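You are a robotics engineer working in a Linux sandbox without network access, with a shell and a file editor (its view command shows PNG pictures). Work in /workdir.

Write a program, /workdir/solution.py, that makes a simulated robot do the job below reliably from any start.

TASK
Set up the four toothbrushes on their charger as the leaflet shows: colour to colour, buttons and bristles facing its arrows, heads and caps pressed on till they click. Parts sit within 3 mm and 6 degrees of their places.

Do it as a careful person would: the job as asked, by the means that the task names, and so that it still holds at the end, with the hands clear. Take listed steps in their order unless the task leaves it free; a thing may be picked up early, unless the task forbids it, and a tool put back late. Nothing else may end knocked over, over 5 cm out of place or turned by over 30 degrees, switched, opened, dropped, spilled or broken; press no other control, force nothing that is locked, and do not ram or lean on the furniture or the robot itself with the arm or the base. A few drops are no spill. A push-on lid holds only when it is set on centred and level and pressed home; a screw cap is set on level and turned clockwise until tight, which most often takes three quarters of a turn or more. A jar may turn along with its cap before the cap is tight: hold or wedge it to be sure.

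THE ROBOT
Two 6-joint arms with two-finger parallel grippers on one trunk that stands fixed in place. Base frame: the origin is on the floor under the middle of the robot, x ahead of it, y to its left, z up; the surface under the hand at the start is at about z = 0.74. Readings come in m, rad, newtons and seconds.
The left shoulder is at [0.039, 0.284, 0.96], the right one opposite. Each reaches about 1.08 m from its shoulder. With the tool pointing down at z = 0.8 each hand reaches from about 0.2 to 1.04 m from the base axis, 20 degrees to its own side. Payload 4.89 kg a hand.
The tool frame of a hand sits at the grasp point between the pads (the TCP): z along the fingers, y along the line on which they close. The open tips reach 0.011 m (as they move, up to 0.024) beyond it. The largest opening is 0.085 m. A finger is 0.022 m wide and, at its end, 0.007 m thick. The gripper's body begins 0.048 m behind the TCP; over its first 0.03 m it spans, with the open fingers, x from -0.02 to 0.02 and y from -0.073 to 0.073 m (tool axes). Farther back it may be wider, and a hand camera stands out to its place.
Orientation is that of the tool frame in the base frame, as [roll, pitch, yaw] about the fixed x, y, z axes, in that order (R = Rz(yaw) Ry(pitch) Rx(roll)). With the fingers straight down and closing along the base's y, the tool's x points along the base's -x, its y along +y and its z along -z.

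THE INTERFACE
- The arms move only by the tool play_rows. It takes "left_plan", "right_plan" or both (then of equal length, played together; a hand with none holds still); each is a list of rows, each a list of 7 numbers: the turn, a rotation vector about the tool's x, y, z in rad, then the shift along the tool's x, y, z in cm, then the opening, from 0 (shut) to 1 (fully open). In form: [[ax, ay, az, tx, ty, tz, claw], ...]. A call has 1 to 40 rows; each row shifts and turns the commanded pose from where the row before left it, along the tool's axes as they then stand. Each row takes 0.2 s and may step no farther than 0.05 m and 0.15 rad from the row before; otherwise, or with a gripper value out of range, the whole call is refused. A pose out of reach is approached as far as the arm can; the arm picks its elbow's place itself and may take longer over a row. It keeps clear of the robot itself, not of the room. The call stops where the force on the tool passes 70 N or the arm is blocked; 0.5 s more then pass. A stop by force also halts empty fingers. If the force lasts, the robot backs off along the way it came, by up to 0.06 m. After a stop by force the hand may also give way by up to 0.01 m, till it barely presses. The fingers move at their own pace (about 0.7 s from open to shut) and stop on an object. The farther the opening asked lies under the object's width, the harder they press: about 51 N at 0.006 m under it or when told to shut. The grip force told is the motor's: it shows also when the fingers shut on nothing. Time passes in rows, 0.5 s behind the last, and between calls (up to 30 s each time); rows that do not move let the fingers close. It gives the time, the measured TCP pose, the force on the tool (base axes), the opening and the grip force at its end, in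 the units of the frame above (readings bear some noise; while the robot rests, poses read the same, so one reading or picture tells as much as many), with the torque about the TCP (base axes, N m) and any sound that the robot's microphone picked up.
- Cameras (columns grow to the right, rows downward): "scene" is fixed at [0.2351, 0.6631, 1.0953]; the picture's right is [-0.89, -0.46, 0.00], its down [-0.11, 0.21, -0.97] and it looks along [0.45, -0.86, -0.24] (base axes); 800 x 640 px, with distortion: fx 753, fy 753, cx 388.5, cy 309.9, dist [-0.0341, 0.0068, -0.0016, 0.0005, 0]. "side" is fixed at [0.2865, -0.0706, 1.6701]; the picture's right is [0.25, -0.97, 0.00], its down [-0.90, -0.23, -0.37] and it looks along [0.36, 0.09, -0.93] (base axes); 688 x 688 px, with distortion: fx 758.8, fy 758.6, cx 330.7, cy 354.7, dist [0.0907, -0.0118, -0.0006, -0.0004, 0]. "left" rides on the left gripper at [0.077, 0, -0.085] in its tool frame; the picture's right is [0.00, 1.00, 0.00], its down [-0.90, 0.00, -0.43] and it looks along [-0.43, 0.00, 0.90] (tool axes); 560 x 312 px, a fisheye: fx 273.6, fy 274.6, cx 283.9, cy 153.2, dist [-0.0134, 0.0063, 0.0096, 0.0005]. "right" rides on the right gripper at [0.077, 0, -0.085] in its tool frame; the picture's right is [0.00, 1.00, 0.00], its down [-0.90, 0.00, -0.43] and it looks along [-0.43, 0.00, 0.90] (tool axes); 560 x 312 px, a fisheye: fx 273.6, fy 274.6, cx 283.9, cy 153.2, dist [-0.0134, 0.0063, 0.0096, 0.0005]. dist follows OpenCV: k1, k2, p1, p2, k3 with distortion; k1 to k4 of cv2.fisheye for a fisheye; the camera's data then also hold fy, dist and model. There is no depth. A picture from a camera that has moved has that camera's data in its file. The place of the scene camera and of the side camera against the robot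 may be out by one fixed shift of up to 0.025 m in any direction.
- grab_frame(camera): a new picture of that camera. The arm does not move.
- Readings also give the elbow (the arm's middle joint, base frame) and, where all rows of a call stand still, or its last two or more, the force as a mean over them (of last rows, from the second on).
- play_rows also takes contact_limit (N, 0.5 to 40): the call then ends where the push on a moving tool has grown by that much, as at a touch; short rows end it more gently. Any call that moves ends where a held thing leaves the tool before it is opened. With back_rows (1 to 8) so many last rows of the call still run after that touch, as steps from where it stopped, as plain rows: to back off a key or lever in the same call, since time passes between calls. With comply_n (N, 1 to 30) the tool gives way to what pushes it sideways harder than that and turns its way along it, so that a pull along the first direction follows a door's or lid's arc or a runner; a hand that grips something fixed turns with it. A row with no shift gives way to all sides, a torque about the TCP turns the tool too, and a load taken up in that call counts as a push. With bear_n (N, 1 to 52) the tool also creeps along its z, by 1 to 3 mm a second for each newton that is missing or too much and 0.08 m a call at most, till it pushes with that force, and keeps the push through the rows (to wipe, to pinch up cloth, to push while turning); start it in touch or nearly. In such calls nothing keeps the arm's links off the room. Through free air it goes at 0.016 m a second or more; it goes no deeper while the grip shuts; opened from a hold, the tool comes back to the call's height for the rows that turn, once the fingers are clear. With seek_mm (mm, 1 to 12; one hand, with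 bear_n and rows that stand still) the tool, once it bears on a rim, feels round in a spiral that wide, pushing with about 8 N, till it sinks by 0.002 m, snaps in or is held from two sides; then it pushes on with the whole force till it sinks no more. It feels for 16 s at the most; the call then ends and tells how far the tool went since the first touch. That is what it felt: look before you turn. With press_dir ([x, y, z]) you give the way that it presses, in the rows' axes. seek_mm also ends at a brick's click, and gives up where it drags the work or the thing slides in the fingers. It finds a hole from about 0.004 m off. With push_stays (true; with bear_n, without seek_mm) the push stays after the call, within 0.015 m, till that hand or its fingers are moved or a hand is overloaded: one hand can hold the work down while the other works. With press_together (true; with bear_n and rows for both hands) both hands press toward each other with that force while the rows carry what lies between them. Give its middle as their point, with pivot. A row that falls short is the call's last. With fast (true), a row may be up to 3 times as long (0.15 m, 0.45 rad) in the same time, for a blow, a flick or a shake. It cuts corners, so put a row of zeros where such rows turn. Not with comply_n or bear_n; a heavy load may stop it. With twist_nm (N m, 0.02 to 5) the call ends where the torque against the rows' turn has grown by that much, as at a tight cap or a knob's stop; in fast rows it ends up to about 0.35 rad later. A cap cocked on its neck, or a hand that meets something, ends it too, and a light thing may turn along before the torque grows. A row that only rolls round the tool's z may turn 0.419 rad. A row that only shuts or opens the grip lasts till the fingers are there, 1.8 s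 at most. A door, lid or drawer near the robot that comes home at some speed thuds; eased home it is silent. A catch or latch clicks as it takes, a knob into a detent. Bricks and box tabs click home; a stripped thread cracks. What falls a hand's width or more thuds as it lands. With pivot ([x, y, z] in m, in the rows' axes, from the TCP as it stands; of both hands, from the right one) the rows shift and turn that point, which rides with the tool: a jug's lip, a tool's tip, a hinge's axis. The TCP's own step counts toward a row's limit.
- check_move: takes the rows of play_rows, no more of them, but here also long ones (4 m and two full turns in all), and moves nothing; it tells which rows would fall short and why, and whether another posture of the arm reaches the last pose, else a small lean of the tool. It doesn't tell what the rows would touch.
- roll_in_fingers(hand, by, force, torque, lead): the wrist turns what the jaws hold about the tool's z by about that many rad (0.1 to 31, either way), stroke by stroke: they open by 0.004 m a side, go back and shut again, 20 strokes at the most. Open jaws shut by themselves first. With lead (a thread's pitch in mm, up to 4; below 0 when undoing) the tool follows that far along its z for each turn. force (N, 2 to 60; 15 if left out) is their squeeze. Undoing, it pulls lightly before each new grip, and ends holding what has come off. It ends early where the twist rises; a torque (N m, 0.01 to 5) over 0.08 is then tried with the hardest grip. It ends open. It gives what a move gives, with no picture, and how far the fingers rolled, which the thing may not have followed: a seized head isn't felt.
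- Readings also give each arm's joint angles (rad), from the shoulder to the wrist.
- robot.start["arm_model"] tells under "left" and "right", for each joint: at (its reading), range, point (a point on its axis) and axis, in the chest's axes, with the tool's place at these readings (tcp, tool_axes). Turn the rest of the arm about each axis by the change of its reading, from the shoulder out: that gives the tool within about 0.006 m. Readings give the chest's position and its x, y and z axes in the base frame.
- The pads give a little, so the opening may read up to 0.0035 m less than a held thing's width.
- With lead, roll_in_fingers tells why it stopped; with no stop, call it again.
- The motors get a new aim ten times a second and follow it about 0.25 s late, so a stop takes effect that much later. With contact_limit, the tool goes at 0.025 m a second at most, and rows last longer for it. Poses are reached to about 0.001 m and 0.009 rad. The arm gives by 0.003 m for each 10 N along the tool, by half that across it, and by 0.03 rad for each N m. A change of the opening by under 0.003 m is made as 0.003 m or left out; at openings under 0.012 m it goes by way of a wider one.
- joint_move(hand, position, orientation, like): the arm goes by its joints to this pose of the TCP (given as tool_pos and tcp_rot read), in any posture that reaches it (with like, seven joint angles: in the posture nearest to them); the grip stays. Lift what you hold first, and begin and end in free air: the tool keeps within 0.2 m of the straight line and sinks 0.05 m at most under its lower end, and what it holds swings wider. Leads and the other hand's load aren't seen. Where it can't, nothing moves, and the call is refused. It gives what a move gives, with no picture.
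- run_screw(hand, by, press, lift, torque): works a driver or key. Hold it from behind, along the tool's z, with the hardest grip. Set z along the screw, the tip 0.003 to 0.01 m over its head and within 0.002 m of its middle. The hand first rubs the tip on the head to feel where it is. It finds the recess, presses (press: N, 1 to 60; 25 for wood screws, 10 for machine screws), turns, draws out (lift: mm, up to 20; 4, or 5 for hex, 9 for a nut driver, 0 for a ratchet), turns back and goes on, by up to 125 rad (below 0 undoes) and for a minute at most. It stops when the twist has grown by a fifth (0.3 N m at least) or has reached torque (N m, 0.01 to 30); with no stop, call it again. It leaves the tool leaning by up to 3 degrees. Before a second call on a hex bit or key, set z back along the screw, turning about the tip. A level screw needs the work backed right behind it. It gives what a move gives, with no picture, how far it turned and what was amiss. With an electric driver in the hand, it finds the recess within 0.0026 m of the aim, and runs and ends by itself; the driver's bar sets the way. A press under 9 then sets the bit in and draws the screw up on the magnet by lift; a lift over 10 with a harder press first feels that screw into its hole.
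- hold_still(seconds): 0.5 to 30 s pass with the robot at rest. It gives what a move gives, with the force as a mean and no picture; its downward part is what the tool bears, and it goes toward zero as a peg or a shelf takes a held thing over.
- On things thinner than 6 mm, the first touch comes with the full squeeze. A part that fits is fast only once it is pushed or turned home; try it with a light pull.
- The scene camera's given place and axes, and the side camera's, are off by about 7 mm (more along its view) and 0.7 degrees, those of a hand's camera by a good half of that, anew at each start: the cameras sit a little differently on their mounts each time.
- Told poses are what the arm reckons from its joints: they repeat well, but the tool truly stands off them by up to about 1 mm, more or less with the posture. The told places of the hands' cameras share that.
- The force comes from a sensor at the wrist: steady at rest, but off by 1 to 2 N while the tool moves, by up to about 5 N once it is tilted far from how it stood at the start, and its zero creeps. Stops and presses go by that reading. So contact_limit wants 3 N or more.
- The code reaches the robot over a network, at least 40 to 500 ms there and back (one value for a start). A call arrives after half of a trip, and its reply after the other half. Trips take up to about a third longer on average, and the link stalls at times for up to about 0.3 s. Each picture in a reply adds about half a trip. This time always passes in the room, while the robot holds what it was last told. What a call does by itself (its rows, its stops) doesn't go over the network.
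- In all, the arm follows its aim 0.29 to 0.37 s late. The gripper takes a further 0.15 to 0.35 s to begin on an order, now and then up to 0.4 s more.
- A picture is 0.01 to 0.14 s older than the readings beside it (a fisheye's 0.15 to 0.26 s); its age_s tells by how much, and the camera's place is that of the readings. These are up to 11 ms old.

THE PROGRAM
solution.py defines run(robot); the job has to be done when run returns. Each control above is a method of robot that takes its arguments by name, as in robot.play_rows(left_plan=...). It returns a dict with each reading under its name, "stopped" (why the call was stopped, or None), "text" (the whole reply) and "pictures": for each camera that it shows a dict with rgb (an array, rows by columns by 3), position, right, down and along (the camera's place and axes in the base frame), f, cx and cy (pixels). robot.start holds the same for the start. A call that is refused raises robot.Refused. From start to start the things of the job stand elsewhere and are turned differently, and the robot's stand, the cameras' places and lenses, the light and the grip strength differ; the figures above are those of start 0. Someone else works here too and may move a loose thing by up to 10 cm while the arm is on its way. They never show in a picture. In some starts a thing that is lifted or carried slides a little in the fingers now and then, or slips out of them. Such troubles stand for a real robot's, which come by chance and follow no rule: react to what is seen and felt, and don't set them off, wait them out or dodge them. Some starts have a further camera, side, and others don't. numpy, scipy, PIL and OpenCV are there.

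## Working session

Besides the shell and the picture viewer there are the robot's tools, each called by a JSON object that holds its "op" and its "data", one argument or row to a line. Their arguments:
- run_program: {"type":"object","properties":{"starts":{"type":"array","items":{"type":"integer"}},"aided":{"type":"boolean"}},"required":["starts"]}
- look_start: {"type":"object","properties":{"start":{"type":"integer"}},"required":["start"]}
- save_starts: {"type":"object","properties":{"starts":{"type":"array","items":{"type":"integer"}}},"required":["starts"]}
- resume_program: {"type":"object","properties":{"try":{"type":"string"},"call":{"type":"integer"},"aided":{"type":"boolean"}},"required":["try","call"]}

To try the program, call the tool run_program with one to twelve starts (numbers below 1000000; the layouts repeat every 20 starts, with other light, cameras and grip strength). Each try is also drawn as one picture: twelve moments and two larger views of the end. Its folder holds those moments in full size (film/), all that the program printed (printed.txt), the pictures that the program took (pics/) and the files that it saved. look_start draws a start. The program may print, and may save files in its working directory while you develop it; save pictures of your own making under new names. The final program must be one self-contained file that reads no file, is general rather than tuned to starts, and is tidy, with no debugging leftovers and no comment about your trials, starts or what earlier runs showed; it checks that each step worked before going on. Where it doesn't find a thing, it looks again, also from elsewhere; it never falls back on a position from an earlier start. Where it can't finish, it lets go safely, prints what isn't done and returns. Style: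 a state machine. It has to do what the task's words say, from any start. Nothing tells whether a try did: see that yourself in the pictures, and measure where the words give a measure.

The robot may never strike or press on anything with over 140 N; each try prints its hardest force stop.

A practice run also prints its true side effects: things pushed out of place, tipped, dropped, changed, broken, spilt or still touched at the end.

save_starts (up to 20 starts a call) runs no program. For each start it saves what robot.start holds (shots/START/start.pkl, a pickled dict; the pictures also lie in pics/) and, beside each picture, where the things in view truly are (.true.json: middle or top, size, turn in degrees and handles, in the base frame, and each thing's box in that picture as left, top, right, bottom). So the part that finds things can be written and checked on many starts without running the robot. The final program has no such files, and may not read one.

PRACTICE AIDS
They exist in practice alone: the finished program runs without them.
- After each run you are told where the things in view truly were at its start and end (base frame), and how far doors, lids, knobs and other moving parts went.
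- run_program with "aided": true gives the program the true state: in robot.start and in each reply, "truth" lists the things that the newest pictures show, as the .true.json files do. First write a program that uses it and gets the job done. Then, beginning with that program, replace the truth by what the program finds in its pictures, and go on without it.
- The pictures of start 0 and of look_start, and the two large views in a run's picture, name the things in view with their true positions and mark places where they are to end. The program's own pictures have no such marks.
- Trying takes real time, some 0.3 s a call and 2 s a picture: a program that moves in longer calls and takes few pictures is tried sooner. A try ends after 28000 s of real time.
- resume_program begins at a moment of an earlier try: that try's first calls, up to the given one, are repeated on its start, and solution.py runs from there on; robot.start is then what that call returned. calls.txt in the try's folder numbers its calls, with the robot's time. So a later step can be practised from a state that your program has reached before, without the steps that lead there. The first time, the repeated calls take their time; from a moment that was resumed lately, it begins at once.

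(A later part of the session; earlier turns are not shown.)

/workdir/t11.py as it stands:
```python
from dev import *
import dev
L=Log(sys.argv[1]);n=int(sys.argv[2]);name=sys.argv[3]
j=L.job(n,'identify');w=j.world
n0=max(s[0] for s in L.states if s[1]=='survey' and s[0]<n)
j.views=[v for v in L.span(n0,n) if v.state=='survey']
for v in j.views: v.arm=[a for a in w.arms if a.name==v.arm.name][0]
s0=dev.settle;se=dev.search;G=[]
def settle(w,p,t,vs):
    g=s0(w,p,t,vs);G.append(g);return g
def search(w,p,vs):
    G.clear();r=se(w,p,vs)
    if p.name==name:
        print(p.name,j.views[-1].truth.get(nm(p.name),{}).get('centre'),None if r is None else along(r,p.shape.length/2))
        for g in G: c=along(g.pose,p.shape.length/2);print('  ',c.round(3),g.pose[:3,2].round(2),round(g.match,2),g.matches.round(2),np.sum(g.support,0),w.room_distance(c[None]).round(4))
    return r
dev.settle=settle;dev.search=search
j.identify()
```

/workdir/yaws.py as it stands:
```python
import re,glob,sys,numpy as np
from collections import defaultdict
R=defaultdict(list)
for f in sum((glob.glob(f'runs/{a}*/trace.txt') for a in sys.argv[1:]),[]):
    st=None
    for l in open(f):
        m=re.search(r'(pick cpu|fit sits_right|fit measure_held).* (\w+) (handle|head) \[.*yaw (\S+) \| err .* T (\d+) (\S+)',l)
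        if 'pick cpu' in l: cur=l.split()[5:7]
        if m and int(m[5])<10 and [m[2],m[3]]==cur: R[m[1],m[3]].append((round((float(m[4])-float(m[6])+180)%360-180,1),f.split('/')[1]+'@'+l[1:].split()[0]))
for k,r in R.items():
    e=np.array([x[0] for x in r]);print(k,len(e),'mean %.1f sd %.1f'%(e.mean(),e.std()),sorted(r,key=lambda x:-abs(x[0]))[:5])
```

{"op": "run_program", "data": {
  "starts": [27,28,29,30,31,32,33,34,36,37,38,39],
  "aided": true
}}

```text
start 27: the program ran to its end; ended at 1207 s after 536 calls; force stops 0; side effects: none; picture: runs/013_start27/film.png
truly, at the start (base frame, m): family charger middle [0.549, -0.044, 0.767], turned 29.0 degrees; blue toothbrush handle middle [0.735, 0.099, 0.82], turned -66.0 degrees; orange toothbrush handle middle [0.636, 0.101, 0.82], turned -131.0 degrees; green toothbrush handle middle [0.786, 0.179, 0.82], turned -41.0 degrees; pink toothbrush handle middle [0.686, 0.18, 0.82], turned -106.0 degrees; blue brush head middle [0.731, -0.291, 0.785], turned -121.0 degrees; blue brush cap middle [0.848, -0.146, 0.762], turned 94.0 degrees; orange brush head middle [0.64, -0.38, 0.785], turned -56.0 degrees; orange brush cap middle [0.751, -0.107, 0.762], turned 8.0 degrees; green brush head middle [0.641, -0.29, 0.785], turned -81.0 degrees; green brush cap middle [0.856, -0.013, 0.762], turned 95.0 degrees; pink brush head middle [0.73, -0.381, 0.785], turned -141.0 degrees; pink brush cap middle [0.808, -0.277, 0.762], turned -27.0 degrees; toothbrush board middle [0.733, -0.101, 0.751], turned -91.0 degrees
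truly, at the end (base frame, m): family charger middle [0.475, -0.101, 0.759], turned -90.0 degrees; blue toothbrush handle middle [0.481, -0.01, 0.826], turned -91.0 degrees; orange toothbrush handle middle [0.481, -0.071, 0.826], turned -90.0 degrees; green toothbrush handle middle [0.481, -0.131, 0.826], turned -90.0 degrees; pink toothbrush handle middle [0.48, -0.191, 0.826], turned -90.0 degrees; blue brush head middle [0.481, -0.01, 0.913], turned -90.0 degrees; blue brush cap middle [0.481, -0.01, 0.936], turned 35.0 degrees; orange brush head middle [0.481, -0.071, 0.913], turned -90.0 degrees; orange brush cap middle [0.481, -0.071, 0.936], turned -10.0 degrees; green brush head middle [0.481, -0.131, 0.913], turned -90.0 degrees; green brush cap middle [0.481, -0.131, 0.936], turned 13.0 degrees; pink brush head middle [0.48, -0.191, 0.913], turned -91.0 degrees; pink brush cap middle [0.48, -0.191, 0.936], turned 16.0 degrees
truly, parts that move: entrance handle turns from 0 (shut) to 35 (open) degrees: -0 at the start, -0 to -0 on the way, -0 at the end
setbacks 0 open []

start 28: the program ran to its end; ended at 1155 s after 504 calls; force stops 0; side effects: none; picture: runs/013_start28/film.png
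truly, at the start (base frame, m): family charger middle [0.505, 0.027, 0.768], turned 20.0 degrees; blue toothbrush handle middle [0.683, 0.152, 0.82], turned -66.0 degrees; orange toothbrush handle middle [0.583, 0.153, 0.82], turned -131.0 degrees; green toothbrush handle middle [0.735, 0.231, 0.82], turned -41.0 degrees; pink toothbrush handle middle [0.635, 0.233, 0.82], turned -106.0 degrees; blue brush head middle [0.676, -0.238, 0.785], turned -121.0 degrees; blue brush cap middle [0.793, -0.076, 0.762], turned -89.0 degrees; orange brush head middle [0.585, -0.327, 0.785], turned -56.0 degrees; orange brush cap middle [0.709, -0.084, 0.762], turned -171.0 degrees; green brush head middle [0.586, -0.237, 0.785], turned -81.0 degrees; green brush cap middle [0.78, 0.071, 0.762], turned -53.0 degrees; pink brush head middle [0.675, -0.328, 0.785], turned -141.0 degrees; pink brush cap middle [0.746, -0.155, 0.762], turned 11.0 degrees; toothbrush board middle [0.68, -0.048, 0.751], turned -91.0 degrees
truly, at the end (base frame, m): family charger middle [0.415, -0.04, 0.759], turned -90.0 degrees; blue toothbrush handle middle [0.422, 0.05, 0.826], turned -91.0 degrees; orange toothbrush handle middle [0.421, -0.009, 0.826], turned -91.0 degrees; green toothbrush handle middle [0.421, -0.07, 0.826], turned -90.0 degrees; pink toothbrush handle middle [0.42, -0.129, 0.826], turned -90.0 degrees; blue brush head middle [0.421, 0.05, 0.913], turned -90.0 degrees; blue brush cap middle [0.421, 0.05, 0.936], turned 40.0 degrees; orange brush head middle [0.421, -0.009, 0.913], turned -90.0 degrees; orange brush cap middle [0.421, -0.009, 0.936], turned -1.0 degrees; green brush head middle [0.421, -0.07, 0.913], turned -90.0 degrees; green brush cap middle [0.421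, -0.07, 0.936], turned 0.0 degrees; pink brush head middle [0.421, -0.129, 0.913], turned -90.0 degrees; pink brush cap middle [0.421, -0.13, 0.936], turned 9.0 degrees
truly, parts that move: entrance handle turns from 0 (shut) to 35 (open) degrees: -0 at the start, -0 to -0 on the way, -0 at the end
setbacks 0 open []

start 29: the program ran to its end; ended at 1236 s after 487 calls; force stops 0; side effects: none; picture: runs/013_start29/film.png
truly, at the start (base frame, m): family charger middle [0.447, 0.029, 0.768], turned 29.0 degrees; blue toothbrush handle middle [0.632, 0.231, 0.82], turned -67.0 degrees; orange toothbrush handle middle [0.532, 0.234, 0.82], turned -132.0 degrees; green toothbrush handle middle [0.685, 0.309, 0.82], turned -42.0 degrees; pink toothbrush handle middle [0.585, 0.312, 0.82], turned -107.0 degrees; blue brush head middle [0.618, -0.159, 0.785], turned -122.0 degrees; blue brush cap middle [0.733, -0.039, 0.762], turned 31.0 degrees; orange brush head middle [0.524, -0.246, 0.785], turned -57.0 degrees; orange brush cap middle [0.759, 0.169, 0.762], turned -146.0 degrees; green brush head middle [0.528, -0.156, 0.785], turned -82.0 degrees; green brush cap middle [0.709, -0.159, 0.762], turned -77.0 degrees; pink brush head middle [0.614, -0.249, 0.785], turned -142.0 degrees; pink brush cap middle [0.681, 0.152, 0.762], turned 149.0 degrees; toothbrush board middle [0.625, 0.031, 0.751], turned -92.0 degrees; entrance handle middle [0.987, 0.545, 1.06], turned to -0.0 degrees (shut 0.0, open 35.0); toothbrush leaflet middle [0.921, -0.004, 0.873], turned -88.0 degrees
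truly, at the end (base frame, m): family charger middle [0.353, 0.0, 0.759], turned -90.0 degrees; blue toothbrush handle middle [0.359, 0.091, 0.826], turned -91.0 degrees; orange toothbrush handle middle [0.359, 0.03, 0.826], turned -91.0 degrees; green toothbrush handle middle [0.359, -0.029, 0.826], turned -91.0 degrees; pink toothbrush handle middle [0.36, -0.089, 0.826], turned -90.0 degrees; blue brush head middle [0.359, 0.09, 0.913], turned -90.0 degrees; blue brush cap middle [0.359, 0.09, 0.936], turned 46.0 degrees; orange brush head middle [0.359, 0.03, 0.913], turned -90.0 degrees; orange brush cap middle [0.359, 0.03, 0.936], turned 1.0 degrees; green brush head middle [0.359, -0.029, 0.913], turned -90.0 degrees; green brush cap middle [0.359, -0.029, 0.936], turned 0.0 degrees; pink brush head middle [0.36, -0.089, 0.913], turned -90.0 degrees; pink brush cap middle [0.36, -0.089, 0.936], turned 15.0 degrees
truly, parts that move: entrance handle turns from 0 (shut) to 35 (open) degrees: -0 at the start, -0 to -0 on the way, -0 at the end
setbacks 0 open []

start 30: the program ran to its end; ended at 1311 s after 525 calls; force stops 0; side effects: none; picture: runs/013_start30/film.png
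truly, at the start (base frame, m): family charger middle [0.474, -0.005, 0.769], turned -33.0 degrees; blue toothbrush handle middle [0.638, 0.214, 0.82], turned -67.0 degrees; orange toothbrush handle middle [0.538, 0.218, 0.82], turned -132.0 degrees; green toothbrush handle middle [0.69, 0.292, 0.82], turned -42.0 degrees; pink toothbrush handle middle [0.591, 0.296, 0.82], turned -107.0 degrees; blue brush head middle [0.623, -0.175, 0.785], turned -122.0 degrees; blue brush cap middle [0.791, 0.229, 0.762], turned -2.0 degrees; orange brush head middle [0.53, -0.262, 0.785], turned -57.0 degrees; orange brush cap middle [0.686, 0.183, 0.762], turned -128.0 degrees; green brush head middle [0.533, -0.172, 0.785], turned -82.0 degrees; green brush cap middle [0.722, -0.001, 0.762], turned -134.0 degrees; pink brush head middle [0.62, -0.265, 0.785], turned -142.0 degrees; pink brush cap middle [0.677, -0.195, 0.762], turned -37.0 degrees; toothbrush board middle [0.63, 0.015, 0.751], turned -92.0 degrees
truly, at the end (base frame, m): family charger middle [0.375, 0.02, 0.759], turned -90.0 degrees; blue toothbrush handle middle [0.381, 0.111, 0.826], turned -90.0 degrees; orange toothbrush handle middle [0.381, 0.051, 0.826], turned -90.0 degrees; green toothbrush handle middle [0.381, -0.009, 0.826], turned -90.0 degrees; pink toothbrush handle middle [0.381, -0.069, 0.826], turned -90.0 degrees; blue brush head middle [0.381, 0.111, 0.913], turned -90.0 degrees; blue brush cap middle [0.381, 0.111, 0.936], turned -5.0 degrees; orange brush head middle [0.381, 0.051, 0.913], turned -90.0 degrees; orange brush cap middle [0.381, 0.051, 0.936], turned 1.0 degrees; green brush head middle [0.381, -0.009, 0.913], turned -90.0 degrees; green brush cap middle [0.381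, -0.009, 0.936], turned 0.0 degrees; pink brush head middle [0.381, -0.069, 0.913], turned -90.0 degrees; pink brush cap middle [0.382, -0.07, 0.936], turned 0.0 degrees
truly, parts that move: entrance handle turns from 0 (shut) to 35 (open) degrees: -0 at the start, -0 to -0 on the way, -0 at the end
setbacks 0 open []

start 31: the program ran to its end; ended at 1302 s after 556 calls; force stops 0; side effects: none; picture: runs/013_start31/film.png
truly, at the start (base frame, m): family charger middle [0.655, -0.03, 0.769], turned -173.0 degrees; blue toothbrush handle middle [0.781, 0.084, 0.82], turned -65.0 degrees; orange toothbrush handle middle [0.681, 0.085, 0.82], turned -130.0 degrees; green toothbrush handle middle [0.832, 0.164, 0.82], turned -40.0 degrees; pink toothbrush handle middle [0.732, 0.164, 0.82], turned -105.0 degrees; blue brush head middle [0.779, -0.306, 0.785], turned -120.0 degrees; blue brush cap middle [0.919, 0.0, 0.762], turned 65.0 degrees; orange brush head middle [0.688, -0.395, 0.785], turned -55.0 degrees; orange brush cap middle [0.891, -0.198, 0.762], turned -144.0 degrees; green brush head middle [0.689, -0.305, 0.785], turned -80.0 degrees; green brush cap middle [0.863, -0.299, 0.762], turned 128.0 degrees; pink brush head middle [0.778, -0.396, 0.785], turned -140.0 degrees; pink brush cap middle [0.824, -0.128, 0.762], turned -80.0 degrees; toothbrush board middle [0.78, -0.116, 0.751], turned -90.0 degrees
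truly, at the end (base frame, m): family charger middle [0.515, -0.12, 0.759], turned -90.0 degrees; blue toothbrush handle middle [0.522, -0.03, 0.826], turned -92.0 degrees; orange toothbrush handle middle [0.522, -0.09, 0.826], turned -91.0 degrees; green toothbrush handle middle [0.521, -0.15, 0.826], turned -89.0 degrees; pink toothbrush handle middle [0.522, -0.21, 0.826], turned -89.0 degrees; blue brush head middle [0.522, -0.03, 0.913], turned -91.0 degrees; blue brush cap middle [0.521, -0.03, 0.936], turned 112.0 degrees; orange brush head middle [0.522, -0.09, 0.913], turned -90.0 degrees; orange brush cap middle [0.522, -0.09, 0.936], turned 1.0 degrees; green brush head middle [0.521, -0.15, 0.913], turned -90.0 degrees; green brush cap middle [0.521, -0.15, 0.936], turned 0.0 degrees; pink brush head middle [0.522, -0.21, 0.914], turned -90.0 degrees; pink brush cap middle [0.522, -0.21, 0.937], turned 6.0 degrees
truly, parts that move: entrance handle turns from 0 (shut) to 35 (open) degrees: -0 at the start, -0 to -0 on the way, -0 at the end
setbacks 0 open []

start 32: the program ran to its end; ended at 1785 s after 738 calls; force stops 0; side effects: none; picture: runs/013_start32/film.png
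truly, at the start (base frame, m): family charger middle [0.622, -0.169, 0.769], turned -170.0 degrees; blue toothbrush handle middle [0.74, 0.1, 0.82], turned -65.0 degrees; orange toothbrush handle middle [0.64, 0.1, 0.82], turned -130.0 degrees; green toothbrush handle middle [0.79, 0.18, 0.82], turned -40.0 degrees; pink toothbrush handle middle [0.69, 0.18, 0.82], turned -105.0 degrees; blue brush head middle [0.74, -0.29, 0.785], turned -120.0 degrees; blue brush cap middle [0.746, -0.028, 0.762], turned 6.0 degrees; orange brush head middle [0.65, -0.38, 0.785], turned -55.0 degrees; orange brush cap middle [0.885, -0.095, 0.762], turned -72.0 degrees; green brush head middle [0.65, -0.29, 0.785], turned -80.0 degrees; green brush cap middle [0.82, 0.059, 0.762], turned 30.0 degrees; pink brush head middle [0.74, -0.38, 0.785], turned -140.0 degrees; pink brush cap middle [0.807, 0.119, 0.762], turned -167.0 degrees; toothbrush board middle [0.74, -0.1, 0.751], turned -90.0 degrees
truly, at the end (base frame, m): family charger middle [0.475, -0.1, 0.759], turned -90.0 degrees; blue toothbrush handle middle [0.481, -0.01, 0.826], turned -90.0 degrees; orange toothbrush handle middle [0.481, -0.069, 0.826], turned -90.0 degrees; green toothbrush handle middle [0.481, -0.13, 0.826], turned -91.0 degrees; pink toothbrush handle middle [0.48, -0.19, 0.826], turned -90.0 degrees; blue brush head middle [0.481, -0.01, 0.913], turned -90.0 degrees; blue brush cap middle [0.481, -0.01, 0.936], turned -16.0 degrees; orange brush head middle [0.481, -0.07, 0.913], turned -90.0 degrees; orange brush cap middle [0.481, -0.07, 0.936], turned 0.0 degrees; green brush head middle [0.481, -0.13, 0.913], turned -90.0 degrees; green brush cap middle [0.481, -0.13, 0.936], turned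 15.0 degrees; pink brush head middle [0.48, -0.19, 0.913], turned -91.0 degrees; pink brush cap middle [0.48, -0.19, 0.936], turned -2.0 degrees
truly, parts that move: entrance handle turns from 0 (shut) to 35 (open) degrees: -0 at the start, -0 to -0 on the way, -0 at the end
setbacks 3 open []

start 33: the program ran to its end; ended at 1445 s after 586 calls; force stops 0; side effects: none; picture: runs/013_start33/film.png
truly, at the start (base frame, m): family charger middle [0.593, -0.015, 0.766], turned -71.0 degrees; blue toothbrush handle middle [0.79, 0.2, 0.82], turned -65.0 degrees; orange toothbrush handle middle [0.69, 0.2, 0.82], turned -130.0 degrees; green toothbrush handle middle [0.84, 0.28, 0.82], turned -40.0 degrees; pink toothbrush handle middle [0.74, 0.28, 0.82], turned -105.0 degrees; blue brush head middle [0.79, -0.19, 0.785], turned -120.0 degrees; blue brush cap middle [0.841, -0.227, 0.762], turned 75.0 degrees; orange brush head middle [0.7, -0.28, 0.785], turned -55.0 degrees; orange brush cap middle [0.931, -0.15, 0.762], turned 88.0 degrees; green brush head middle [0.7, -0.19, 0.785], turned -80.0 degrees; green brush cap middle [0.898, 0.2, 0.762], turned 161.0 degrees; pink brush head middle [0.79, -0.28, 0.785], turned -140.0 degrees; pink brush cap middle [0.926, 0.078, 0.762], turned 30.0 degrees; toothbrush board middle [0.79, 0.0, 0.751], turned -90.0 degrees
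truly, at the end (base frame, m): family charger middle [0.535, 0.0, 0.759], turned -90.0 degrees; blue toothbrush handle middle [0.541, 0.09, 0.826], turned -93.0 degrees; orange toothbrush handle middle [0.541, 0.03, 0.826], turned -91.0 degrees; green toothbrush handle middle [0.541, -0.029, 0.826], turned -90.0 degrees; pink toothbrush handle middle [0.54, -0.089, 0.826], turned -90.0 degrees; blue brush head middle [0.541, 0.09, 0.913], turned -90.0 degrees; blue brush cap middle [0.541, 0.09, 0.936], turned -160.0 degrees; orange brush head middle [0.541, 0.03, 0.913], turned -90.0 degrees; orange brush cap middle [0.541, 0.03, 0.936], turned 10.0 degrees; green brush head middle [0.541, -0.029, 0.913], turned -90.0 degrees; green brush cap middle [0.541, -0.029, 0.936], turned 2.0 degrees; pink brush head middle [0.54, -0.089, 0.913], turned -90.0 degrees; pink brush cap middle [0.541, -0.09, 0.936], turned 180.0 degrees
truly, parts that move: entrance handle turns from 0 (shut) to 35 (open) degrees: -0 at the start, -0 to -0 on the way, -0 at the end
setbacks 1 open []

start 34: the program ran to its end; ended at 1158 s after 519 calls; force stops 0; side effects: none; picture: runs/013_start34/film.png
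truly, at the start (base frame, m): family charger middle [0.495, 0.05, 0.769], turned 129.0 degrees; blue toothbrush handle middle [0.641, 0.221, 0.82], turned -67.0 degrees; orange toothbrush handle middle [0.541, 0.225, 0.82], turned -132.0 degrees; green toothbrush handle middle [0.694, 0.299, 0.82], turned -42.0 degrees; pink toothbrush handle middle [0.594, 0.303, 0.82], turned -107.0 degrees; blue brush head middle [0.626, -0.169, 0.785], turned -122.0 degrees; blue brush cap middle [0.731, -0.13, 0.762], turned 123.0 degrees; orange brush head middle [0.533, -0.255, 0.785], turned -57.0 degrees; orange brush cap middle [0.67, -0.127, 0.762], turned 176.0 degrees; green brush head middle [0.536, -0.165, 0.785], turned -82.0 degrees; green brush cap middle [0.726, 0.011, 0.762], turned -132.0 degrees; pink brush head middle [0.623, -0.259, 0.785], turned -142.0 degrees; pink brush cap middle [0.814, 0.005, 0.752], turned 6.0 degrees; toothbrush board middle [0.633, 0.021, 0.751], turned -92.0 degrees; toothbrush leaflet middle [0.93, -0.151, 0.873], turned -87.0 degrees; entrance handle middle [0.987, 0.495, 1.06], turned to -0.0 degrees (shut 0.0, open 35.0)
truly, at the end (base frame, m): family charger middle [0.375, 0.021, 0.759], turned -90.0 degrees; blue toothbrush handle middle [0.381, 0.11, 0.826], turned -91.0 degrees; orange toothbrush handle middle [0.381, 0.051, 0.826], turned -91.0 degrees; green toothbrush handle middle [0.382, -0.009, 0.826], turned -90.0 degrees; pink toothbrush handle middle [0.381, -0.068, 0.826], turned -89.0 degrees; blue brush head middle [0.381, 0.11, 0.913], turned -90.0 degrees; blue brush cap middle [0.381, 0.11, 0.936], turned 0.0 degrees; orange brush head middle [0.381, 0.051, 0.913], turned -90.0 degrees; orange brush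 cap middle [0.381, 0.051, 0.936], turned -14.0 degrees; green brush head middle [0.382, -0.009, 0.913], turned -89.0 degrees; green brush cap middle [0.382, -0.009, 0.936], turned -14.0 degrees; pink brush head middle [0.381, -0.069, 0.913], turned -89.0 degrees; pink brush cap middle [0.382, -0.069, 0.936], turned 77.0 degrees
truly, parts that move: entrance handle turns from 0 (shut) to 35 (open) degrees: -0 at the start, -0 to -0 on the way, -0 at the end
setbacks 0 open []

start 36: the program ran to its end; ended at 1403 s after 595 calls; force stops 0; side effects: none; picture: runs/013_start36/film.png
truly, at the start (base frame, m): family charger middle [0.644, -0.03, 0.769], turned -156.0 degrees; blue toothbrush handle middle [0.788, 0.115, 0.82], turned -70.0 degrees; orange toothbrush handle middle [0.689, 0.124, 0.82], turned -135.0 degrees; green toothbrush handle middle [0.845, 0.191, 0.82], turned -45.0 degrees; pink toothbrush handle middle [0.745, 0.2, 0.82], turned -110.0 degrees; blue brush head middle [0.755, -0.273, 0.785], turned -125.0 degrees; blue brush cap middle [0.916, -0.105, 0.762], turned -91.0 degrees; orange brush head middle [0.657, -0.355, 0.785], turned -60.0 degrees; orange brush cap middle [0.842, 0.104, 0.762], turned 165.0 degrees; green brush head middle [0.665, -0.265, 0.785], turned -85.0 degrees; green brush cap middle [0.971, -0.057, 0.752], turned -180.0 degrees; pink brush head middle [0.747, -0.363, 0.785], turned -145.0 degrees; pink brush cap middle [0.795, -0.117, 0.762], turned -71.0 degrees; toothbrush board middle [0.771, -0.084, 0.751], turned -95.0 degrees
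truly, at the end (base frame, m): family charger middle [0.515, -0.06, 0.759], turned -90.0 degrees; blue toothbrush handle middle [0.521, 0.03, 0.826], turned -89.0 degrees; orange toothbrush handle middle [0.52, -0.031, 0.826], turned -91.0 degrees; green toothbrush handle middle [0.521, -0.091, 0.826], turned -90.0 degrees; pink toothbrush handle middle [0.52, -0.15, 0.826], turned -91.0 degrees; blue brush head middle [0.521, 0.03, 0.913], turned -90.0 degrees; blue brush cap middle [0.521, 0.03, 0.936], turned 114.0 degrees; orange brush head middle [0.52, -0.031, 0.913], turned -90.0 degrees; orange brush cap middle [0.52, -0.031, 0.936], turned 1.0 degrees; green brush head middle [0.521, -0.091, 0.913], turned -90.0 degrees; green brush cap middle [0.521, -0.091, 0.936], turned 34.0 degrees; pink brush head middle [0.52, -0.15, 0.913], turned -91.0 degrees; pink brush cap middle [0.52, -0.15, 0.936], turned -1.0 degrees
truly, parts that move: entrance handle turns from 0 (shut) to 35 (open) degrees: -0 at the start, -0 to -0 on the way, -0 at the end
setbacks 1 open []

start 37: the program ran to its end; ended at 1363 s after 564 calls; force stops 0; side effects: none; picture: runs/013_start37/film.png
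truly, at the start (base frame, m): family charger middle [0.571, -0.032, 0.769], turned -10.0 degrees; blue toothbrush handle middle [0.683, 0.214, 0.82], turned -64.0 degrees; orange toothbrush handle middle [0.583, 0.213, 0.82], turned -129.0 degrees; green toothbrush handle middle [0.732, 0.295, 0.82], turned -39.0 degrees; pink toothbrush handle middle [0.632, 0.294, 0.82], turned -104.0 degrees; blue brush head middle [0.688, -0.176, 0.785], turned -119.0 degrees; blue brush cap middle [0.782, 0.182, 0.762], turned 52.0 degrees; orange brush head middle [0.599, -0.267, 0.785], turned -54.0 degrees; orange brush cap middle [0.749, -0.19, 0.762], turned -26.0 degrees; green brush head middle [0.598, -0.177, 0.785], turned -79.0 degrees; green brush cap middle [0.71, 0.089, 0.762], turned 143.0 degrees; pink brush head middle [0.689, -0.266, 0.785], turned -139.0 degrees; pink brush cap middle [0.82, 0.063, 0.762], turned -15.0 degrees; toothbrush board middle [0.686, 0.014, 0.751], turned -89.0 degrees; entrance handle middle [1.037, 0.545, 1.06], turned to -0.0 degrees (shut 0.0, open 35.0)
truly, at the end (base frame, m): family charger middle [0.434, 0.0, 0.759], turned -90.0 degrees; blue toothbrush handle middle [0.44, 0.089, 0.826], turned -90.0 degrees; orange toothbrush handle middle [0.44, 0.029, 0.826], turned -91.0 degrees; green toothbrush handle middle [0.439, -0.03, 0.826], turned -91.0 degrees; pink toothbrush handle middle [0.44, -0.09, 0.826], turned -89.0 degrees; blue brush head middle [0.44, 0.089, 0.913], turned -90.0 degrees; blue brush cap middle [0.44, 0.089, 0.936], turned -2.0 degrees; orange brush head middle [0.44, 0.03, 0.913], turned -90.0 degrees; orange brush cap middle [0.44, 0.03, 0.936], turned 1.0 degrees; green brush head middle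 [0.439, -0.03, 0.913], turned -90.0 degrees; green brush cap middle [0.439, -0.03, 0.936], turned 1.0 degrees; pink brush head middle [0.44, -0.09, 0.913], turned -89.0 degrees; pink brush cap middle [0.44, -0.09, 0.936], turned -15.0 degrees
truly, parts that move: entrance handle turns from 0 (shut) to 35 (open) degrees: -0 at the start, -0 to -0 on the way, -0 at the end
setbacks 1 open []

start 38: the program ran to its end; ended at 1196 s after 502 calls; force stops 0; side effects: none; picture: runs/013_start38/film.png
truly, at the start (base frame, m): family charger middle [0.529, -0.027, 0.769], turned 157.0 degrees; blue toothbrush handle middle [0.685, 0.167, 0.82], turned -65.0 degrees; orange toothbrush handle middle [0.585, 0.167, 0.82], turned -130.0 degrees; green toothbrush handle middle [0.734, 0.248, 0.82], turned -40.0 degrees; pink toothbrush handle middle [0.634, 0.247, 0.82], turned -105.0 degrees; blue brush head middle [0.686, -0.223, 0.785], turned -120.0 degrees; blue brush cap middle [0.805, -0.08, 0.762], turned 135.0 degrees; orange brush head middle [0.596, -0.313, 0.785], turned -55.0 degrees; orange brush cap middle [0.731, -0.071, 0.762], turned -161.0 degrees; green brush head middle [0.596, -0.223, 0.785], turned -80.0 degrees; green brush cap middle [0.793, -0.158, 0.762], turned 71.0 degrees; pink brush head middle [0.686, -0.313, 0.785], turned -140.0 degrees; pink brush cap middle [0.748, 0.155, 0.762], turned 137.0 degrees; toothbrush board middle [0.685, -0.033, 0.751], turned -90.0 degrees; toothbrush leaflet middle [0.975, 0.12, 0.873], turned -87.0 degrees
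truly, at the end (base frame, m): family charger middle [0.434, -0.04, 0.759], turned -90.0 degrees; blue toothbrush handle middle [0.44, 0.05, 0.826], turned -91.0 degrees; orange toothbrush handle middle [0.441, -0.009, 0.826], turned -89.0 degrees; green toothbrush handle middle [0.441, -0.07, 0.826], turned -90.0 degrees; pink toothbrush handle middle [0.441, -0.13, 0.826], turned -90.0 degrees; blue brush head middle [0.44, 0.05, 0.913], turned -90.0 degrees; blue brush cap middle [0.44, 0.05, 0.936], turned 0.0 degrees; orange brush head middle [0.441, -0.009, 0.913], turned -90.0 degrees; orange brush cap middle [0.441, -0.009, 0.936], turned -15.0 degrees; green brush head middle [0.441, -0.07, 0.913], turned -90.0 degrees; green brush cap middle [0.441, -0.07, 0.936], turned 0.0 degrees; pink brush head middle [0.441, -0.13, 0.913], turned -90.0 degrees; pink brush cap middle [0.441, -0.13, 0.936], turned 16.0 degrees
truly, parts that move: entrance handle turns from 0 (shut) to 35 (open) degrees: -0 at the start, -0 to -0 on the way, -0 at the end
setbacks 0 open []

start 39: the program ran to its end; ended at 1917 s after 851 calls; force stops 0; side effects: none; picture: runs/013_start39/film.png
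truly, at the start (base frame, m): family charger middle [0.52, -0.138, 0.768], turned -1.0 degrees; blue toothbrush handle middle [0.684, 0.088, 0.82], turned -65.0 degrees; orange toothbrush handle middle [0.584, 0.087, 0.82], turned -130.0 degrees; green toothbrush handle middle [0.734, 0.168, 0.82], turned -40.0 degrees; pink toothbrush handle middle [0.634, 0.168, 0.82], turned -105.0 degrees; blue brush head middle [0.686, -0.302, 0.785], turned -120.0 degrees; blue brush cap middle [0.764, 0.065, 0.762], turned -20.0 degrees; orange brush head middle [0.596, -0.393, 0.785], turned -55.0 degrees; orange brush cap middle [0.804, -0.197, 0.762], turned 73.0 degrees; green brush head middle [0.596, -0.303, 0.785], turned -80.0 degrees; green brush cap middle [0.749, -0.157, 0.762], turned -21.0 degrees; pink brush head middle [0.686, -0.392, 0.785], turned -140.0 degrees; pink brush cap middle [0.796, -0.261, 0.762], turned -23.0 degrees; toothbrush board middle [0.685, -0.112, 0.751], turned -90.0 degrees
truly, at the end (base frame, m): family charger middle [0.434, -0.121, 0.759], turned -90.0 degrees; blue toothbrush handle middle [0.439, -0.031, 0.826], turned -90.0 degrees; orange toothbrush handle middle [0.44, -0.091, 0.826], turned -90.0 degrees; green toothbrush handle middle [0.441, -0.15, 0.826], turned -92.0 degrees; pink toothbrush handle middle [0.44, -0.211, 0.826], turned -89.0 degrees; blue brush head middle [0.439, -0.031, 0.913], turned -89.0 degrees; blue brush cap middle [0.439, -0.031, 0.936], turned -75.0 degrees; orange brush head middle [0.44, -0.091, 0.913], turned -90.0 degrees; orange brush cap middle [0.441, -0.091, 0.936], turned -119.0 degrees; green brush head middle [0.441, -0.15, 0.913], turned -90.0 degrees; green brush cap middle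 [0.441, -0.15, 0.936], turned 0.0 degrees; pink brush head middle [0.44, -0.211, 0.913], turned -90.0 degrees; pink brush cap middle [0.44, -0.211, 0.936], turned 1.0 degrees
truly, parts that move: entrance handle turns from 0 (shut) to 35 (open) degrees: -0 at the start, -0 to -0 on the way, -0 at the end
setbacks 2 open []
```

```bash
cd /workdir && python summ.py 013; python yaws.py 013 | tail -15; df -h /workdir | tail -1
```

```text
== 013_start27 [536 1207s] END setbacks 0
== 013_start28 [504 1155s] END setbacks 0
== 013_start29 [487 1236s] END setbacks 0
== 013_start30 [525 1311s] END setbacks 0
    [193 504s] NOTE pick: the blue handle does not show where it was
== 013_start31 [556 1302s] END setbacks 0
    [215 535s] NOTE pick: the green handle does not show where it was
== 013_start32 [738 1784s] END setbacks 3
    [102 263s] NOTE pick: the left arm SLIP
    [206 520s] NOTE verify: no clear way for the left arm
    [206 520s] NOTE survey: no clear way for the left arm
    [235 579s] MISFOUND blue handle None
    [261 640s] MISFOUND blue handle None
    [287 704s] MISFOUND blue handle None
    [313 765s] MISFOUND blue handle None
    [339 819s] MISFOUND blue handle None
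== 013_start33 [586 1445s] END setbacks 1
    [130 330s] NOTE line_up: the left arm SLIP
== 013_start34 [519 1158s] END setbacks 0
== 013_start36 [595 1403s] END setbacks 1
    [453 1108s] NOTE set_down: the right arm SLIP
== 013_start37 [564 1363s] END setbacks 1
    [101 262s] NOTE pick: the left arm SLIP
== 013_start38 [502 1196s] END setbacks 0
== 013_start39 [851 1917s] END setbacks 2
    [215 510s] NOTE pick: the green handle does not show where it was
    [678 1551s] NOTE line_up: the blue cap does not go on
    [735 1688s] NOTE line_up: the right arm SLIP
('pick cpu', 'handle') 66 mean 0.2 sd 0.6 [(1.6, '013_start39@152'), (1.2, '013_start28@154'), (1.2, '013_start38@151'), (1.2, '013_start36@153'), (1.2, '013_start27@152')]
('fit measure_held', 'handle') 58 mean -0.0 sd 1.2 [(-5.0, '013_start32@148'), (-2.8, '013_start30@163'), (-2.8, '013_start30@169'), (-2.8, '013_start37@206'), (-2.8, '013_start37@212')]
('pick cpu', 'head') 48 mean -1.0 sd 3.9 [(-12.4, '013_start39@541'), (-10.8, '013_start28@319'), (-10.1, '013_start34@318'), (-7.3, '013_start30@355'), (-6.9, '013_start37@355')]
('fit measure_held', 'head') 48 mean -0.0 sd 0.2 [(0.5, '013_start36@301'), (-0.4, '013_start39@478'), (0.4, '013_start39@589'), (-0.4, '013_start36@333'), (-0.3, '013_start28@291')]
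/dev/vda        252G  9.8G   72G  13% /
```

```bash
cd /workdir && cat src/a_geometry.py; awk 'length>120{print FILENAME":"FNR": "length}' src/*.py; python -m pyflakes --version
```

```text
"""Set up four electric toothbrushes on their charger.

The hand cameras survey the table and are calibrated on the charger, which is
then set down flat with its arrows toward the robot. Handles, heads and caps
follow in the leaflet's order. A part that is not upright is first stood up on
a free spot. One hand carries a part while the other watches it line up with
its seat. The class Job at the end is the state machine that runs all this.

Lengths are in metres, angles in radians, and poses are 4 x 4 matrices.
"""
import itertools
from collections import namedtuple

import cv2
import numpy as np
from scipy import ndimage
from scipy.spatial.transform import Rotation

MM = 1e-3
DEG = np.pi / 180
X, Y, Z = np.eye(3)
COLOURS = ("blue", "orange", "green", "pink")


class Setback(Exception):
    """A step did not work out; the state machine decides how to go on."""


# ------------------------------------------------------------------ geometry

def norm(v):
    return np.linalg.norm(v, axis=-1)


def unit(v):
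    return v / np.maximum(norm(v), 1e-12)[..., None]


def dot(a, b):
    return np.sum(a * b, axis=-1)


def wrap(angle):
    return (angle + np.pi) % (2 * np.pi) - np.pi


def rot(vector):
    return Rotation.from_rotvec(vector).as_matrix()


def rotvec(matrix):
    return Rotation.from_matrix(matrix).as_rotvec()


def heading(angle):
    """The level unit vector(s) at this angle from the x axis."""
    angle = np.asarray(angle, float)
    return np.stack([np.cos(angle), np.sin(angle), np.zeros_like(angle)], -1)


def bearing(v):
    return np.arctan2(v[..., 1], v[..., 0])


def angle_between(a, b):
    return np.arctan2(norm(np.cross(a, b)), dot(a, b))


def angle_about(axis, a, b):
    """The turn about the axis that takes direction a toward direction b."""
    return np.arctan2(dot(np.cross(a, b), axis), dot(a, b) - dot(a, axis) * dot(b, axis))


def pose(rotation=np.eye(3), origin=(0, 0, 0)):
    rotation, origin = np.asarray(rotation), np.asarray(origin)
    out = np.zeros(np.broadcast_shapes(rotation.shape[:-2], origin.shape[:-1]) + (4, 4))
    out[..., :3, :3], out[..., :3, 3], out[..., 3, 3] = rotation, origin, 1
    return out


def shift(vector):
    return pose(origin=vector)


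def spin(angle):
    return pose(rot(np.multiply.outer(angle, Z)))


def nudge(step):
    """The pose(s) for three distances and a rotation vector."""
    return pose(rot(step[..., 3:]), step[..., :3])


def frame(z, x, origin):
    """The pose with this z axis whose x axis is nearest to the given one."""
    z = unit(np.asarray(z, float))
    y = unit(np.cross(z, x))
    return pose(np.stack([np.cross(y, z), y, np.broadcast_to(z, y.shape)], -1), origin)


def inv(t):
    return np.linalg.inv(t)


def carry(t, points):
    """Points (n, 3) given in the frame(s) t, in the frame that t is given in."""
    return points @ np.swapaxes(t[..., :3, :3], -1, -2) + t[..., None, :3, 3]


def local(t, points):
    return (points - t[..., None, :3, 3]) @ t[..., :3, :3]


def along(t, height):
    """The point at this height on the z axis of the frame(s) t."""
    return t[..., :3, 3] + height * t[..., :3, 2]


def between(a, b, share):
    """Poses on the straight way from a to b."""
    turn = rotvec(a[:3, :3].T @ b[:3, :3])
    return pose(a[:3, :3] @ rot(np.multiply.outer(share, turn)),
                a[:3, 3] + np.multiply.outer(share, b[:3, 3] - a[:3, 3]))


def gap(a, b):
    """Distance and angle between poses."""
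    trace = np.sum(a[..., :3, :3] * b[..., :3, :3], axis=(-1, -2))
    return norm(a[..., :3, 3] - b[..., :3, 3]), np.arccos(np.clip((trace - 1) / 2, -1, 1))


def box_distance(points, low, high):
    out = np.maximum(low - points, points - high)
    return norm(np.maximum(out, 0)) + np.minimum(out.max(-1), 0)


def lattice(*axes):
    return np.stack(np.meshgrid(*axes, indexing="ij"), -1).reshape(-1, len(axes)).astype(float)


def circle(radius, height, count):
    return radius * heading(np.arange(count) * 2 * np.pi / count) + height * Z


# ---------------------------------------------------------------- the things

class Shape:
    """A part as a solid of revolution: z runs up from its foot, x is its front.

    The profile lists (height, radius) in mm; up to `coloured` it has the
    part's colour. The outline is the profile that clearances are kept from.
    """

    def __init__(self, name, profile, coloured, outline=None):
        self.name = name
        self.profile = np.array(profile) * MM
        self.outline = np.array(outline or profile) * MM
        self.coloured = coloured * MM
        self.length = self.outline[-1, 0]
        self.radius = self.outline[:, 1].max()
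        heights = np.arange(0.002, self.length, 0.006)
        radii = np.minimum(self.radius_at(heights), np.minimum(heights, self.length - heights))
        rims = np.vstack([circle(r, h, 10) for h, r in self.outline[[0, -1]] if r > 0.004])
        self.balls = np.vstack([np.c_[np.outer(heights, Z), radii], np.c_[rims, np.zeros(len(rims))]])

    def radius_at(self, height):
        return np.interp(height, *self.outline.T)


HANDLE = Shape("handle", [(0, 14), (100, 14), (111, 12.6), (122, 8.6), (122.01, 2.1), (140, 2.1)], 100)
HEAD = Shape("head", [(0, 7.5), (18, 7.5), (35, 3.6), (48, 3.4)], 48,
             outline=[(0, 7.5), (18, 7.5), (35, 3.6), (49, 3.4), (50, 6.5), (70, 6.5)])
CAP = Shape("cap", [(0, 12), (28.5, 12), (32, 9)], 32)
CUP = Shape("cup", [(0, 20), (22, 20)], 22)

# How high a seated part's foot is on what bears it, and how far it slides on to get there.
SEAT_HEIGHT = {HANDLE: 0, HEAD: 0.122, CAP: 0.042}
OVERLAP = {HANDLE: 0.022, HEAD: 0.018, CAP: 0.028}

# The charger's frame lies under the middle of its row of cups; x follows the arrows.
CUP_PLACES = np.array([-90, -30, 30, 90]) * MM
PLATE = np.array([[-36.5, -125, 0], [48.5, 125, 16]]) * MM
DECK = PLATE[1, 2]
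RIM = DECK + CUP.length
BOARD = np.array([[-155, -330, 0], [155, 330, 10]]) * MM
PEG_HEIGHT = 0.012
LEAFLET_WIDTH, LEAFLET_HEIGHT, LEAFLET_LEAN = 0.42, 0.265, 28 * DEG


class Part:
    def __init__(self, shape, colour):
        self.shape, self.colour = shape, colour
        self.name = f"{colour} {shape.name}"
        self.balls = shape.balls
        self.pose = None
        self.seated = False
        self.tries = 0
        self.tamps = 0


class Charger:
    name, shape, seated = "charger", CUP, True

    def __init__(self):
        self.pose = None
        self.order = COLOURS
        self.rims = np.vstack([np.c_[circle(0.0145, RIM - 0.005, 10) + y * Y, np.full(10, 0.006)]
                               for y in CUP_PLACES])
        plate = lattice(np.linspace(*PLATE[:, 0], 5), np.linspace(*PLATE[:, 1], 13), [DECK / 2])
        self.balls = np.vstack([self.rims, np.c_[plate * [0.9, 0.96, 1], np.full(len(plate), DECK / 2)]])

    def socket(self, colour):
        """Where the handle of this colour belongs."""
        return self.pose @ shift([0, CUP_PLACES[self.order.index(colour)], DECK])

src/d_find.py:139: 121
src/z_job.py:55: 121
python3.13: No module named pyflakes
```

```bash
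cd /workdir && ./seg 013_start32 186 240 200 | cut -c1-200; ./seg 013_start32 360 380 200 | cut -c1-200; ./py t11.py 013_start32 235 "blue handle"
```

```text
[186 464s] pick cpu 95 blue handle [0.7398 0.1    0.82  ] tilt 0.0 yaw -64.6 | err [-0.2  0.  -0. ] T 0 -65.0
[186 464s]    plan left seat cost 0.38 w 0.028 at [  0.   0. 111.] pick z [ 0. -0. -1.] x [-0.9  -0.43 -0.  ] place z [-0. -0. -1.] x [-1.  0.  0.] [ 0.481 -0.01   0.867]
[188 468s]    fit pick [0.9] moved 0.0 0.0 blue handle [0.7398 0.1001 0.82  ] tilt 0.0 yaw -64.6 | err [-0.2  0.1 -0. ] T 0 -65.0
[192 477s] line_up cpu 95 
[198 496s]    fit measure_held [0.99 0.93 0.72] moved 0.4 0.2 blue handle [ 0.4801 -0.0102  0.8786] tilt 0.4 yaw -90.2 | err [ 0.1 -0.2  0.6] T 0 -90.0
[198 496s]    fit measure_held [0.98 1.   1.  ] moved 0.2 0.1 charger [ 0.4743 -0.1001  0.7592] tilt 0.1 yaw -90.0 | err [-0.7 -0.1  0.2] T 0 -90.0
[198 496s] slide_on cpu 97 
[199 498s]       left z 0.8961 F [-1.  0. -0.] w 0.0279   
[200 502s]       left z 0.8676 F [-0.  0.  1.] w 0.0279 stopped in row 15 (left hand): the force  
[200 502s]    NOTE HEIGHT 0.47996099111354323
[200 502s] press cpu 97 
[201 504s]       left z 0.8676 F [-1.  0.  0.] w 0.0279   
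[202 506s]       left z 0.8675 F [-0. -0.  0.] w 0.042   
[203 508s]       left z 0.9172 F [-1.  0. -1.] w 0.042   
[203 508s] verify cpu 97 
[206 520s] SETBACK no clear way for the left arm
[206 520s]    NOTE verify: no clear way for the left arm
[206 520s] recover cpu 99 
[206 520s] survey cpu 99 
[206 520s] SETBACK no clear way for the left arm
[206 520s]    NOTE survey: no clear way for the left arm
[206 520s] recover cpu 100 
[206 520s] survey cpu 100 
[235 579s] identify cpu 101 
[235 579s]    fit settle_charger 0.91 moved 1.4 0.8 charger [ 0.4738 -0.1006  0.7605] tilt 0.8 yaw -90.1 | err [-1.2 -0.6  1.5] T 0 -90.0
[235 579s]    fit settle_charger 0.91 moved 1.0 0.0 charger [ 0.4738 -0.1006  0.76  ] tilt 0.0 yaw -90.1 | err [-1.2 -0.6  1. ] T 0 -90.0
[235 579s]       MISFOUND blue handle None
[235 579s] choose cpu 124 blue handle None
[235 579s] survey cpu 124 
[365 883s] identify cpu 215 
[365 883s]    fit settle_charger 0.94 moved 0.6 0.6 charger [ 0.4737 -0.1007  0.7602] tilt 0.6 yaw -90.0 | err [-1.3 -0.7  1.2] T 0 -90.0
[365 883s]    fit settle_charger 0.95 moved 0.8 0.1 charger [ 0.4737 -0.1007  0.7598] tilt 0.0 yaw -90.1 | err [-1.3 -0.7  0.8] T 0 -90.0
[365 883s] choose cpu 238 blue handle [ 0.4792 -0.0111  0.8262] tilt 1.2 yaw 90.0 | err [-1.8 -1.1  0.2] T 0 -91.0
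[365 883s] plan_part cpu 238 green handle [0.7885 0.1794 0.8209] tilt 0.0 yaw 90.1 | err [-1.5 -0.6  0.9] T 0 -40.0
[369 914s] pick cpu 239 green handle [0.79   0.1802 0.8199] tilt 0.0 yaw -39.6 | err [-0.   0.2 -0.1] T 0 -40.0
[369 914s]    plan left seat cost 0.80 w 0.028 at [  0.  -0. 111.] pick z [-0. -0. -1.] x [-0.91  0.42  0.  ] place z [-0.  0. -1.] x [-0.26  0.97  0.  ] [ 0.48  -0.131  0.868]
[372 922s]    fit pick [0.65] moved 0.1 0.0 green handle [0.79   0.1801 0.8199] tilt 0.0 yaw -39.6 | err [-0.   0.1 -0.1] T 0 -40.0
[376 931s] line_up cpu 240 
blue handle [0.481, -0.01, 0.826] None
   [ 0.48  -0.011  0.81 ] [0. 0. 1.] 0.62 [0.63 0.81  nan  nan  nan 0.45 0.65 0.66  nan  nan  nan 0.42] [149 240] [0.0701]
   [ 0.757 -0.019  0.823] [0.22 0.15 0.96] 0.24 [ nan 0.23 0.23 0.25 0.25  nan  nan 0.2  0.18 0.25 0.23 0.84] [ 255 1046] [0.0732]
   [ 0.48  -0.011  0.81 ] [0. 0. 1.] 0.62 [0.63 0.82  nan  nan  nan 0.45 0.65 0.66  nan  nan  nan 0.42] [150 241] [0.0701]
   [ 0.48  -0.011  0.81 ] [0. 0. 1.] 0.62 [0.63 0.82  nan  nan  nan 0.45 0.65 0.66  nan  nan  nan 0.42] [150 241] [0.0701]
   [ 0.48  -0.011  0.81 ] [0. 0. 1.] 0.62 [0.63 0.81  nan  nan  nan 0.45 0.65 0.66  nan  nan  nan 0.42] [149 240] [0.07]
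   [ 0.48  -0.011  0.81 ] [0. 0. 1.] 0.62 [0.63 0.82  nan  nan  nan 0.45 0.65 0.66  nan  nan  nan 0.42] [150 241] [0.0701]
blue handle [0.481, -0.01, 0.826] None
   [ 0.48  -0.011  0.81 ] [0. 0. 1.] 0.62 [0.63 0.81  nan  nan  nan 0.45 0.65 0.66  nan  nan  nan 0.42] [149 240] [0.0701]
   [ 0.759 -0.018  0.825] [0.25 0.16 0.95] 0.18 [ nan 0.16 0.16 0.24 0.17  nan  nan 0.13 0.13 0.22 0.18  nan] [166 911] [0.0754]
   [ 0.48  -0.011  0.81 ] [0. 0. 1.] 0.62 [0.63 0.82  nan  nan  nan 0.45 0.65 0.66  nan  nan  nan 0.42] [150 241] [0.0701]
   [ 0.48  -0.011  0.81 ] [0. 0. 1.] 0.62 [0.63 0.82  nan  nan  nan 0.45 0.65 0.66  nan  nan  nan 0.42] [150 241] [0.0701]
   [ 0.48  -0.011  0.81 ] [0. 0. 1.] 0.62 [0.63 0.81  nan  nan  nan 0.45 0.65 0.66  nan  nan  nan 0.42] [149 240] [0.07]
   [ 0.48  -0.011  0.81 ] [0. 0. 1.] 0.62 [0.63 0.82  nan  nan  nan 0.45 0.65 0.66  nan  nan  nan 0.42] [150 241] [0.0701]
```

```bash
cd /workdir && ./seg 013_start39 610 682 200 | cut -c1-190
```

```text
[613 1420s] pick cpu 136 green cap [ 0.7479 -0.1562  0.7615] tilt 90.0 yaw 101.9 | err [-1.1  0.8 -0.5] T 89 -21.0
[613 1420s]    plan right seat cost 2.07 w 0.024 at [23. -0. 25.] pick z [ 0.47 -0.18 -0.87] x [-0.81  0.32 -0.5 ] place z [-0.86 -0.   -0.51] x [-0.51 -0.    0.86] [ 0.465 -0.15   0.945]
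[616 1425s]    fit pick [1.] moved 0.4 0.0 green cap [ 0.7476 -0.1561  0.7614] tilt 90.0 yaw 137.2 | err [-1.4  0.9 -0.6] T 89 -21.0
[620 1433s] line_up cpu 137 
[626 1449s]    fit measure_held [1.   1.   0.85] moved 1.3 1.9 green cap [ 0.4409 -0.1499  0.9891] tilt 1.3 yaw 90.2 | err [0.9 0.1 0.1] T 0 0.0
[626 1449s]    fit measure_held [ 1.  1. nan] moved 0.8 0.5 green head [ 0.4414 -0.1501  0.9132] tilt 0.5 yaw -89.7 | err [ 0.4 -0.1  0.2] T 0 -90.0
[626 1449s] slide_on cpu 138 
[627 1451s]       right z 0.9781 F [ 2. -1. -2.] w 0.0232   
[628 1455s]       right z 0.946 F [ 2. -1.  0.] w 0.0232 stopped in row 17 (right hand): the forc  
[628 1455s]    NOTE HEIGHT 1.886369133465265
[630 1455s]    fit slide_on [1.   0.81] moved 1.0 0.6 green cap [ 0.4419 -0.1498  0.9379] tilt 0.6 yaw 90.1 | err [0.9 0.2 0.9] T 0 0.0
[630 1455s]    NOTE OFF [-0.24699416 -0.24135441  1.66041634]
[630 1455s] press cpu 138 
[631 1457s]       right z 0.9459 F [ 2. -1.  8.] w 0.0232   
[632 1458s]       right z 0.9457 F [ 2. -1. 14.] w 0.0232   
[633 1459s]       right z 0.9452 F [ 2. -1. 20.] w 0.0232   
[634 1460s]       right z 0.9444 F [ 2. -1. 28.] w 0.0232  snap 
[635 1461s]       right z 0.9448 F [ 1. -0.  2.] w 0.0232   
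[636 1463s]       right z 0.9435 F [ 2. -1. -2.] w 0.0381   
[637 1465s]       right z 0.969 F [ 1. -1. -3.] w 0.0381   
[637 1465s] verify cpu 138 
[643 1482s]    fit measure_seated [1. 1.] moved 0.4 0.5 green cap [ 0.4418 -0.1506  0.9362] tilt 0.5 yaw -89.7 | err [ 0.8 -0.6  0.2] T 0 0.0
[643 1482s]    fit measure_seated [0.83 0.83] moved 0.5 0.4 green head [ 0.4414 -0.1503  0.9132] tilt 0.3 yaw -89.7 | err [ 0.4 -0.3  0.2] T 0 -90.0
[643 1482s] choose cpu 139 green cap [ 0.4418 -0.1506  0.9362] tilt 0.5 yaw -89.7 | err [ 0.8 -0.6  0.2] T 0 0.0
[643 1482s] plan_part cpu 139 blue cap [0.7651 0.0649 0.7622] tilt 90.0 yaw 159.1 | err [ 1.1 -0.1  0.2] T 89 -20.0
[647 1492s] pick cpu 141 blue cap [0.7637 0.0659 0.762 ] tilt 90.0 yaw 159.6 | err [-0.3  0.9 -0. ] T 89 -20.0
[647 1492s]    plan left seat cost 2.15 w 0.024 at [-16. -16.  26.] pick z [ 0.6  -0.22 -0.77] x [-0.72  0.27 -0.64] place z [-0.76 -0.   -0.65] x [-0.65 -0.    0.76] [ 0.463 -0.031  0.947]
[650 1497s]    fit pick [0.94] moved 0.7 0.0 blue cap [0.7641 0.0653 0.762 ] tilt 90.0 yaw 159.6 | err [ 0.1  0.3 -0. ] T 89 -20.0
[654 1505s] line_up cpu 141 
[660 1519s]    fit measure_held [0.78 0.93 0.93] moved 5.1 11.7 blue cap [ 0.4395 -0.0301  0.9901] tilt 11.4 yaw -135.5 | err [-1.5 -0.1  1.1] T 0 0.0
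[660 1519s]    fit measure_held [ 1.  1. nan] moved 3.0 0.3 blue head [ 0.4384 -0.0312  0.9133] tilt 0.3 yaw -89.7 | err [-1.6 -0.2  0.3] T 0 -90.0
[660 1519s] line_up cpu 143 
[666 1529s]    fit measure_held [0.86 0.79 0.82] moved 2.6 6.2 blue cap [ 0.4402 -0.0302  0.9892] tilt 5.7 yaw -135.0 | err [-0.8  0.8  0.2] T 11 0.0
[666 1529s]    fit measure_held [0.87 0.96  nan] moved 1.6 0.8 blue head [ 0.4394 -0.0311  0.9133] tilt 0.8 yaw -89.8 | err [-0.6 -0.1  0.3] T 0 -90.0
[666 1529s] line_up cpu 144 
[672 1540s]    fit measure_held [0.9  0.98 0.8 ] moved 1.1 3.4 blue cap [ 0.4399 -0.0309  0.9886] tilt 4.5 yaw -135.0 | err [-0.1  0.1  0.6] T 6 0.0
[672 1540s]    fit measure_held [1.   0.84  nan] moved 1.1 0.6 blue head [ 0.4389 -0.031   0.9133] tilt 0.6 yaw -89.7 | err [-1.1 -0.   0.3] T 0 -90.0
[672 1540s] line_up cpu 145 
[678 1551s]    fit measure_held [0.81 0.85 0.86] moved 2.6 6.2 blue cap [ 0.4382 -0.031   0.9882] tilt 6.2 yaw -135.0 | err [-0.8  1.   0.2] T 2 0.0
[678 1551s]    fit measure_held [1.   0.98  nan] moved 1.0 1.1 blue head [ 0.4391 -0.0307  0.9133] tilt 1.1 yaw -89.8 | err [-0.9  0.3  0.3] T 0 -90.0
[678 1551s] line_up cpu 147 
[678 1551s] SETBACK the blue cap does not go on
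[678 1551s]    NOTE line_up: the blue cap does not go on
[678 1551s] recover cpu 147 
[679 1554s] rescue cpu 147 
[681 1559s] set_down cpu 147 
```

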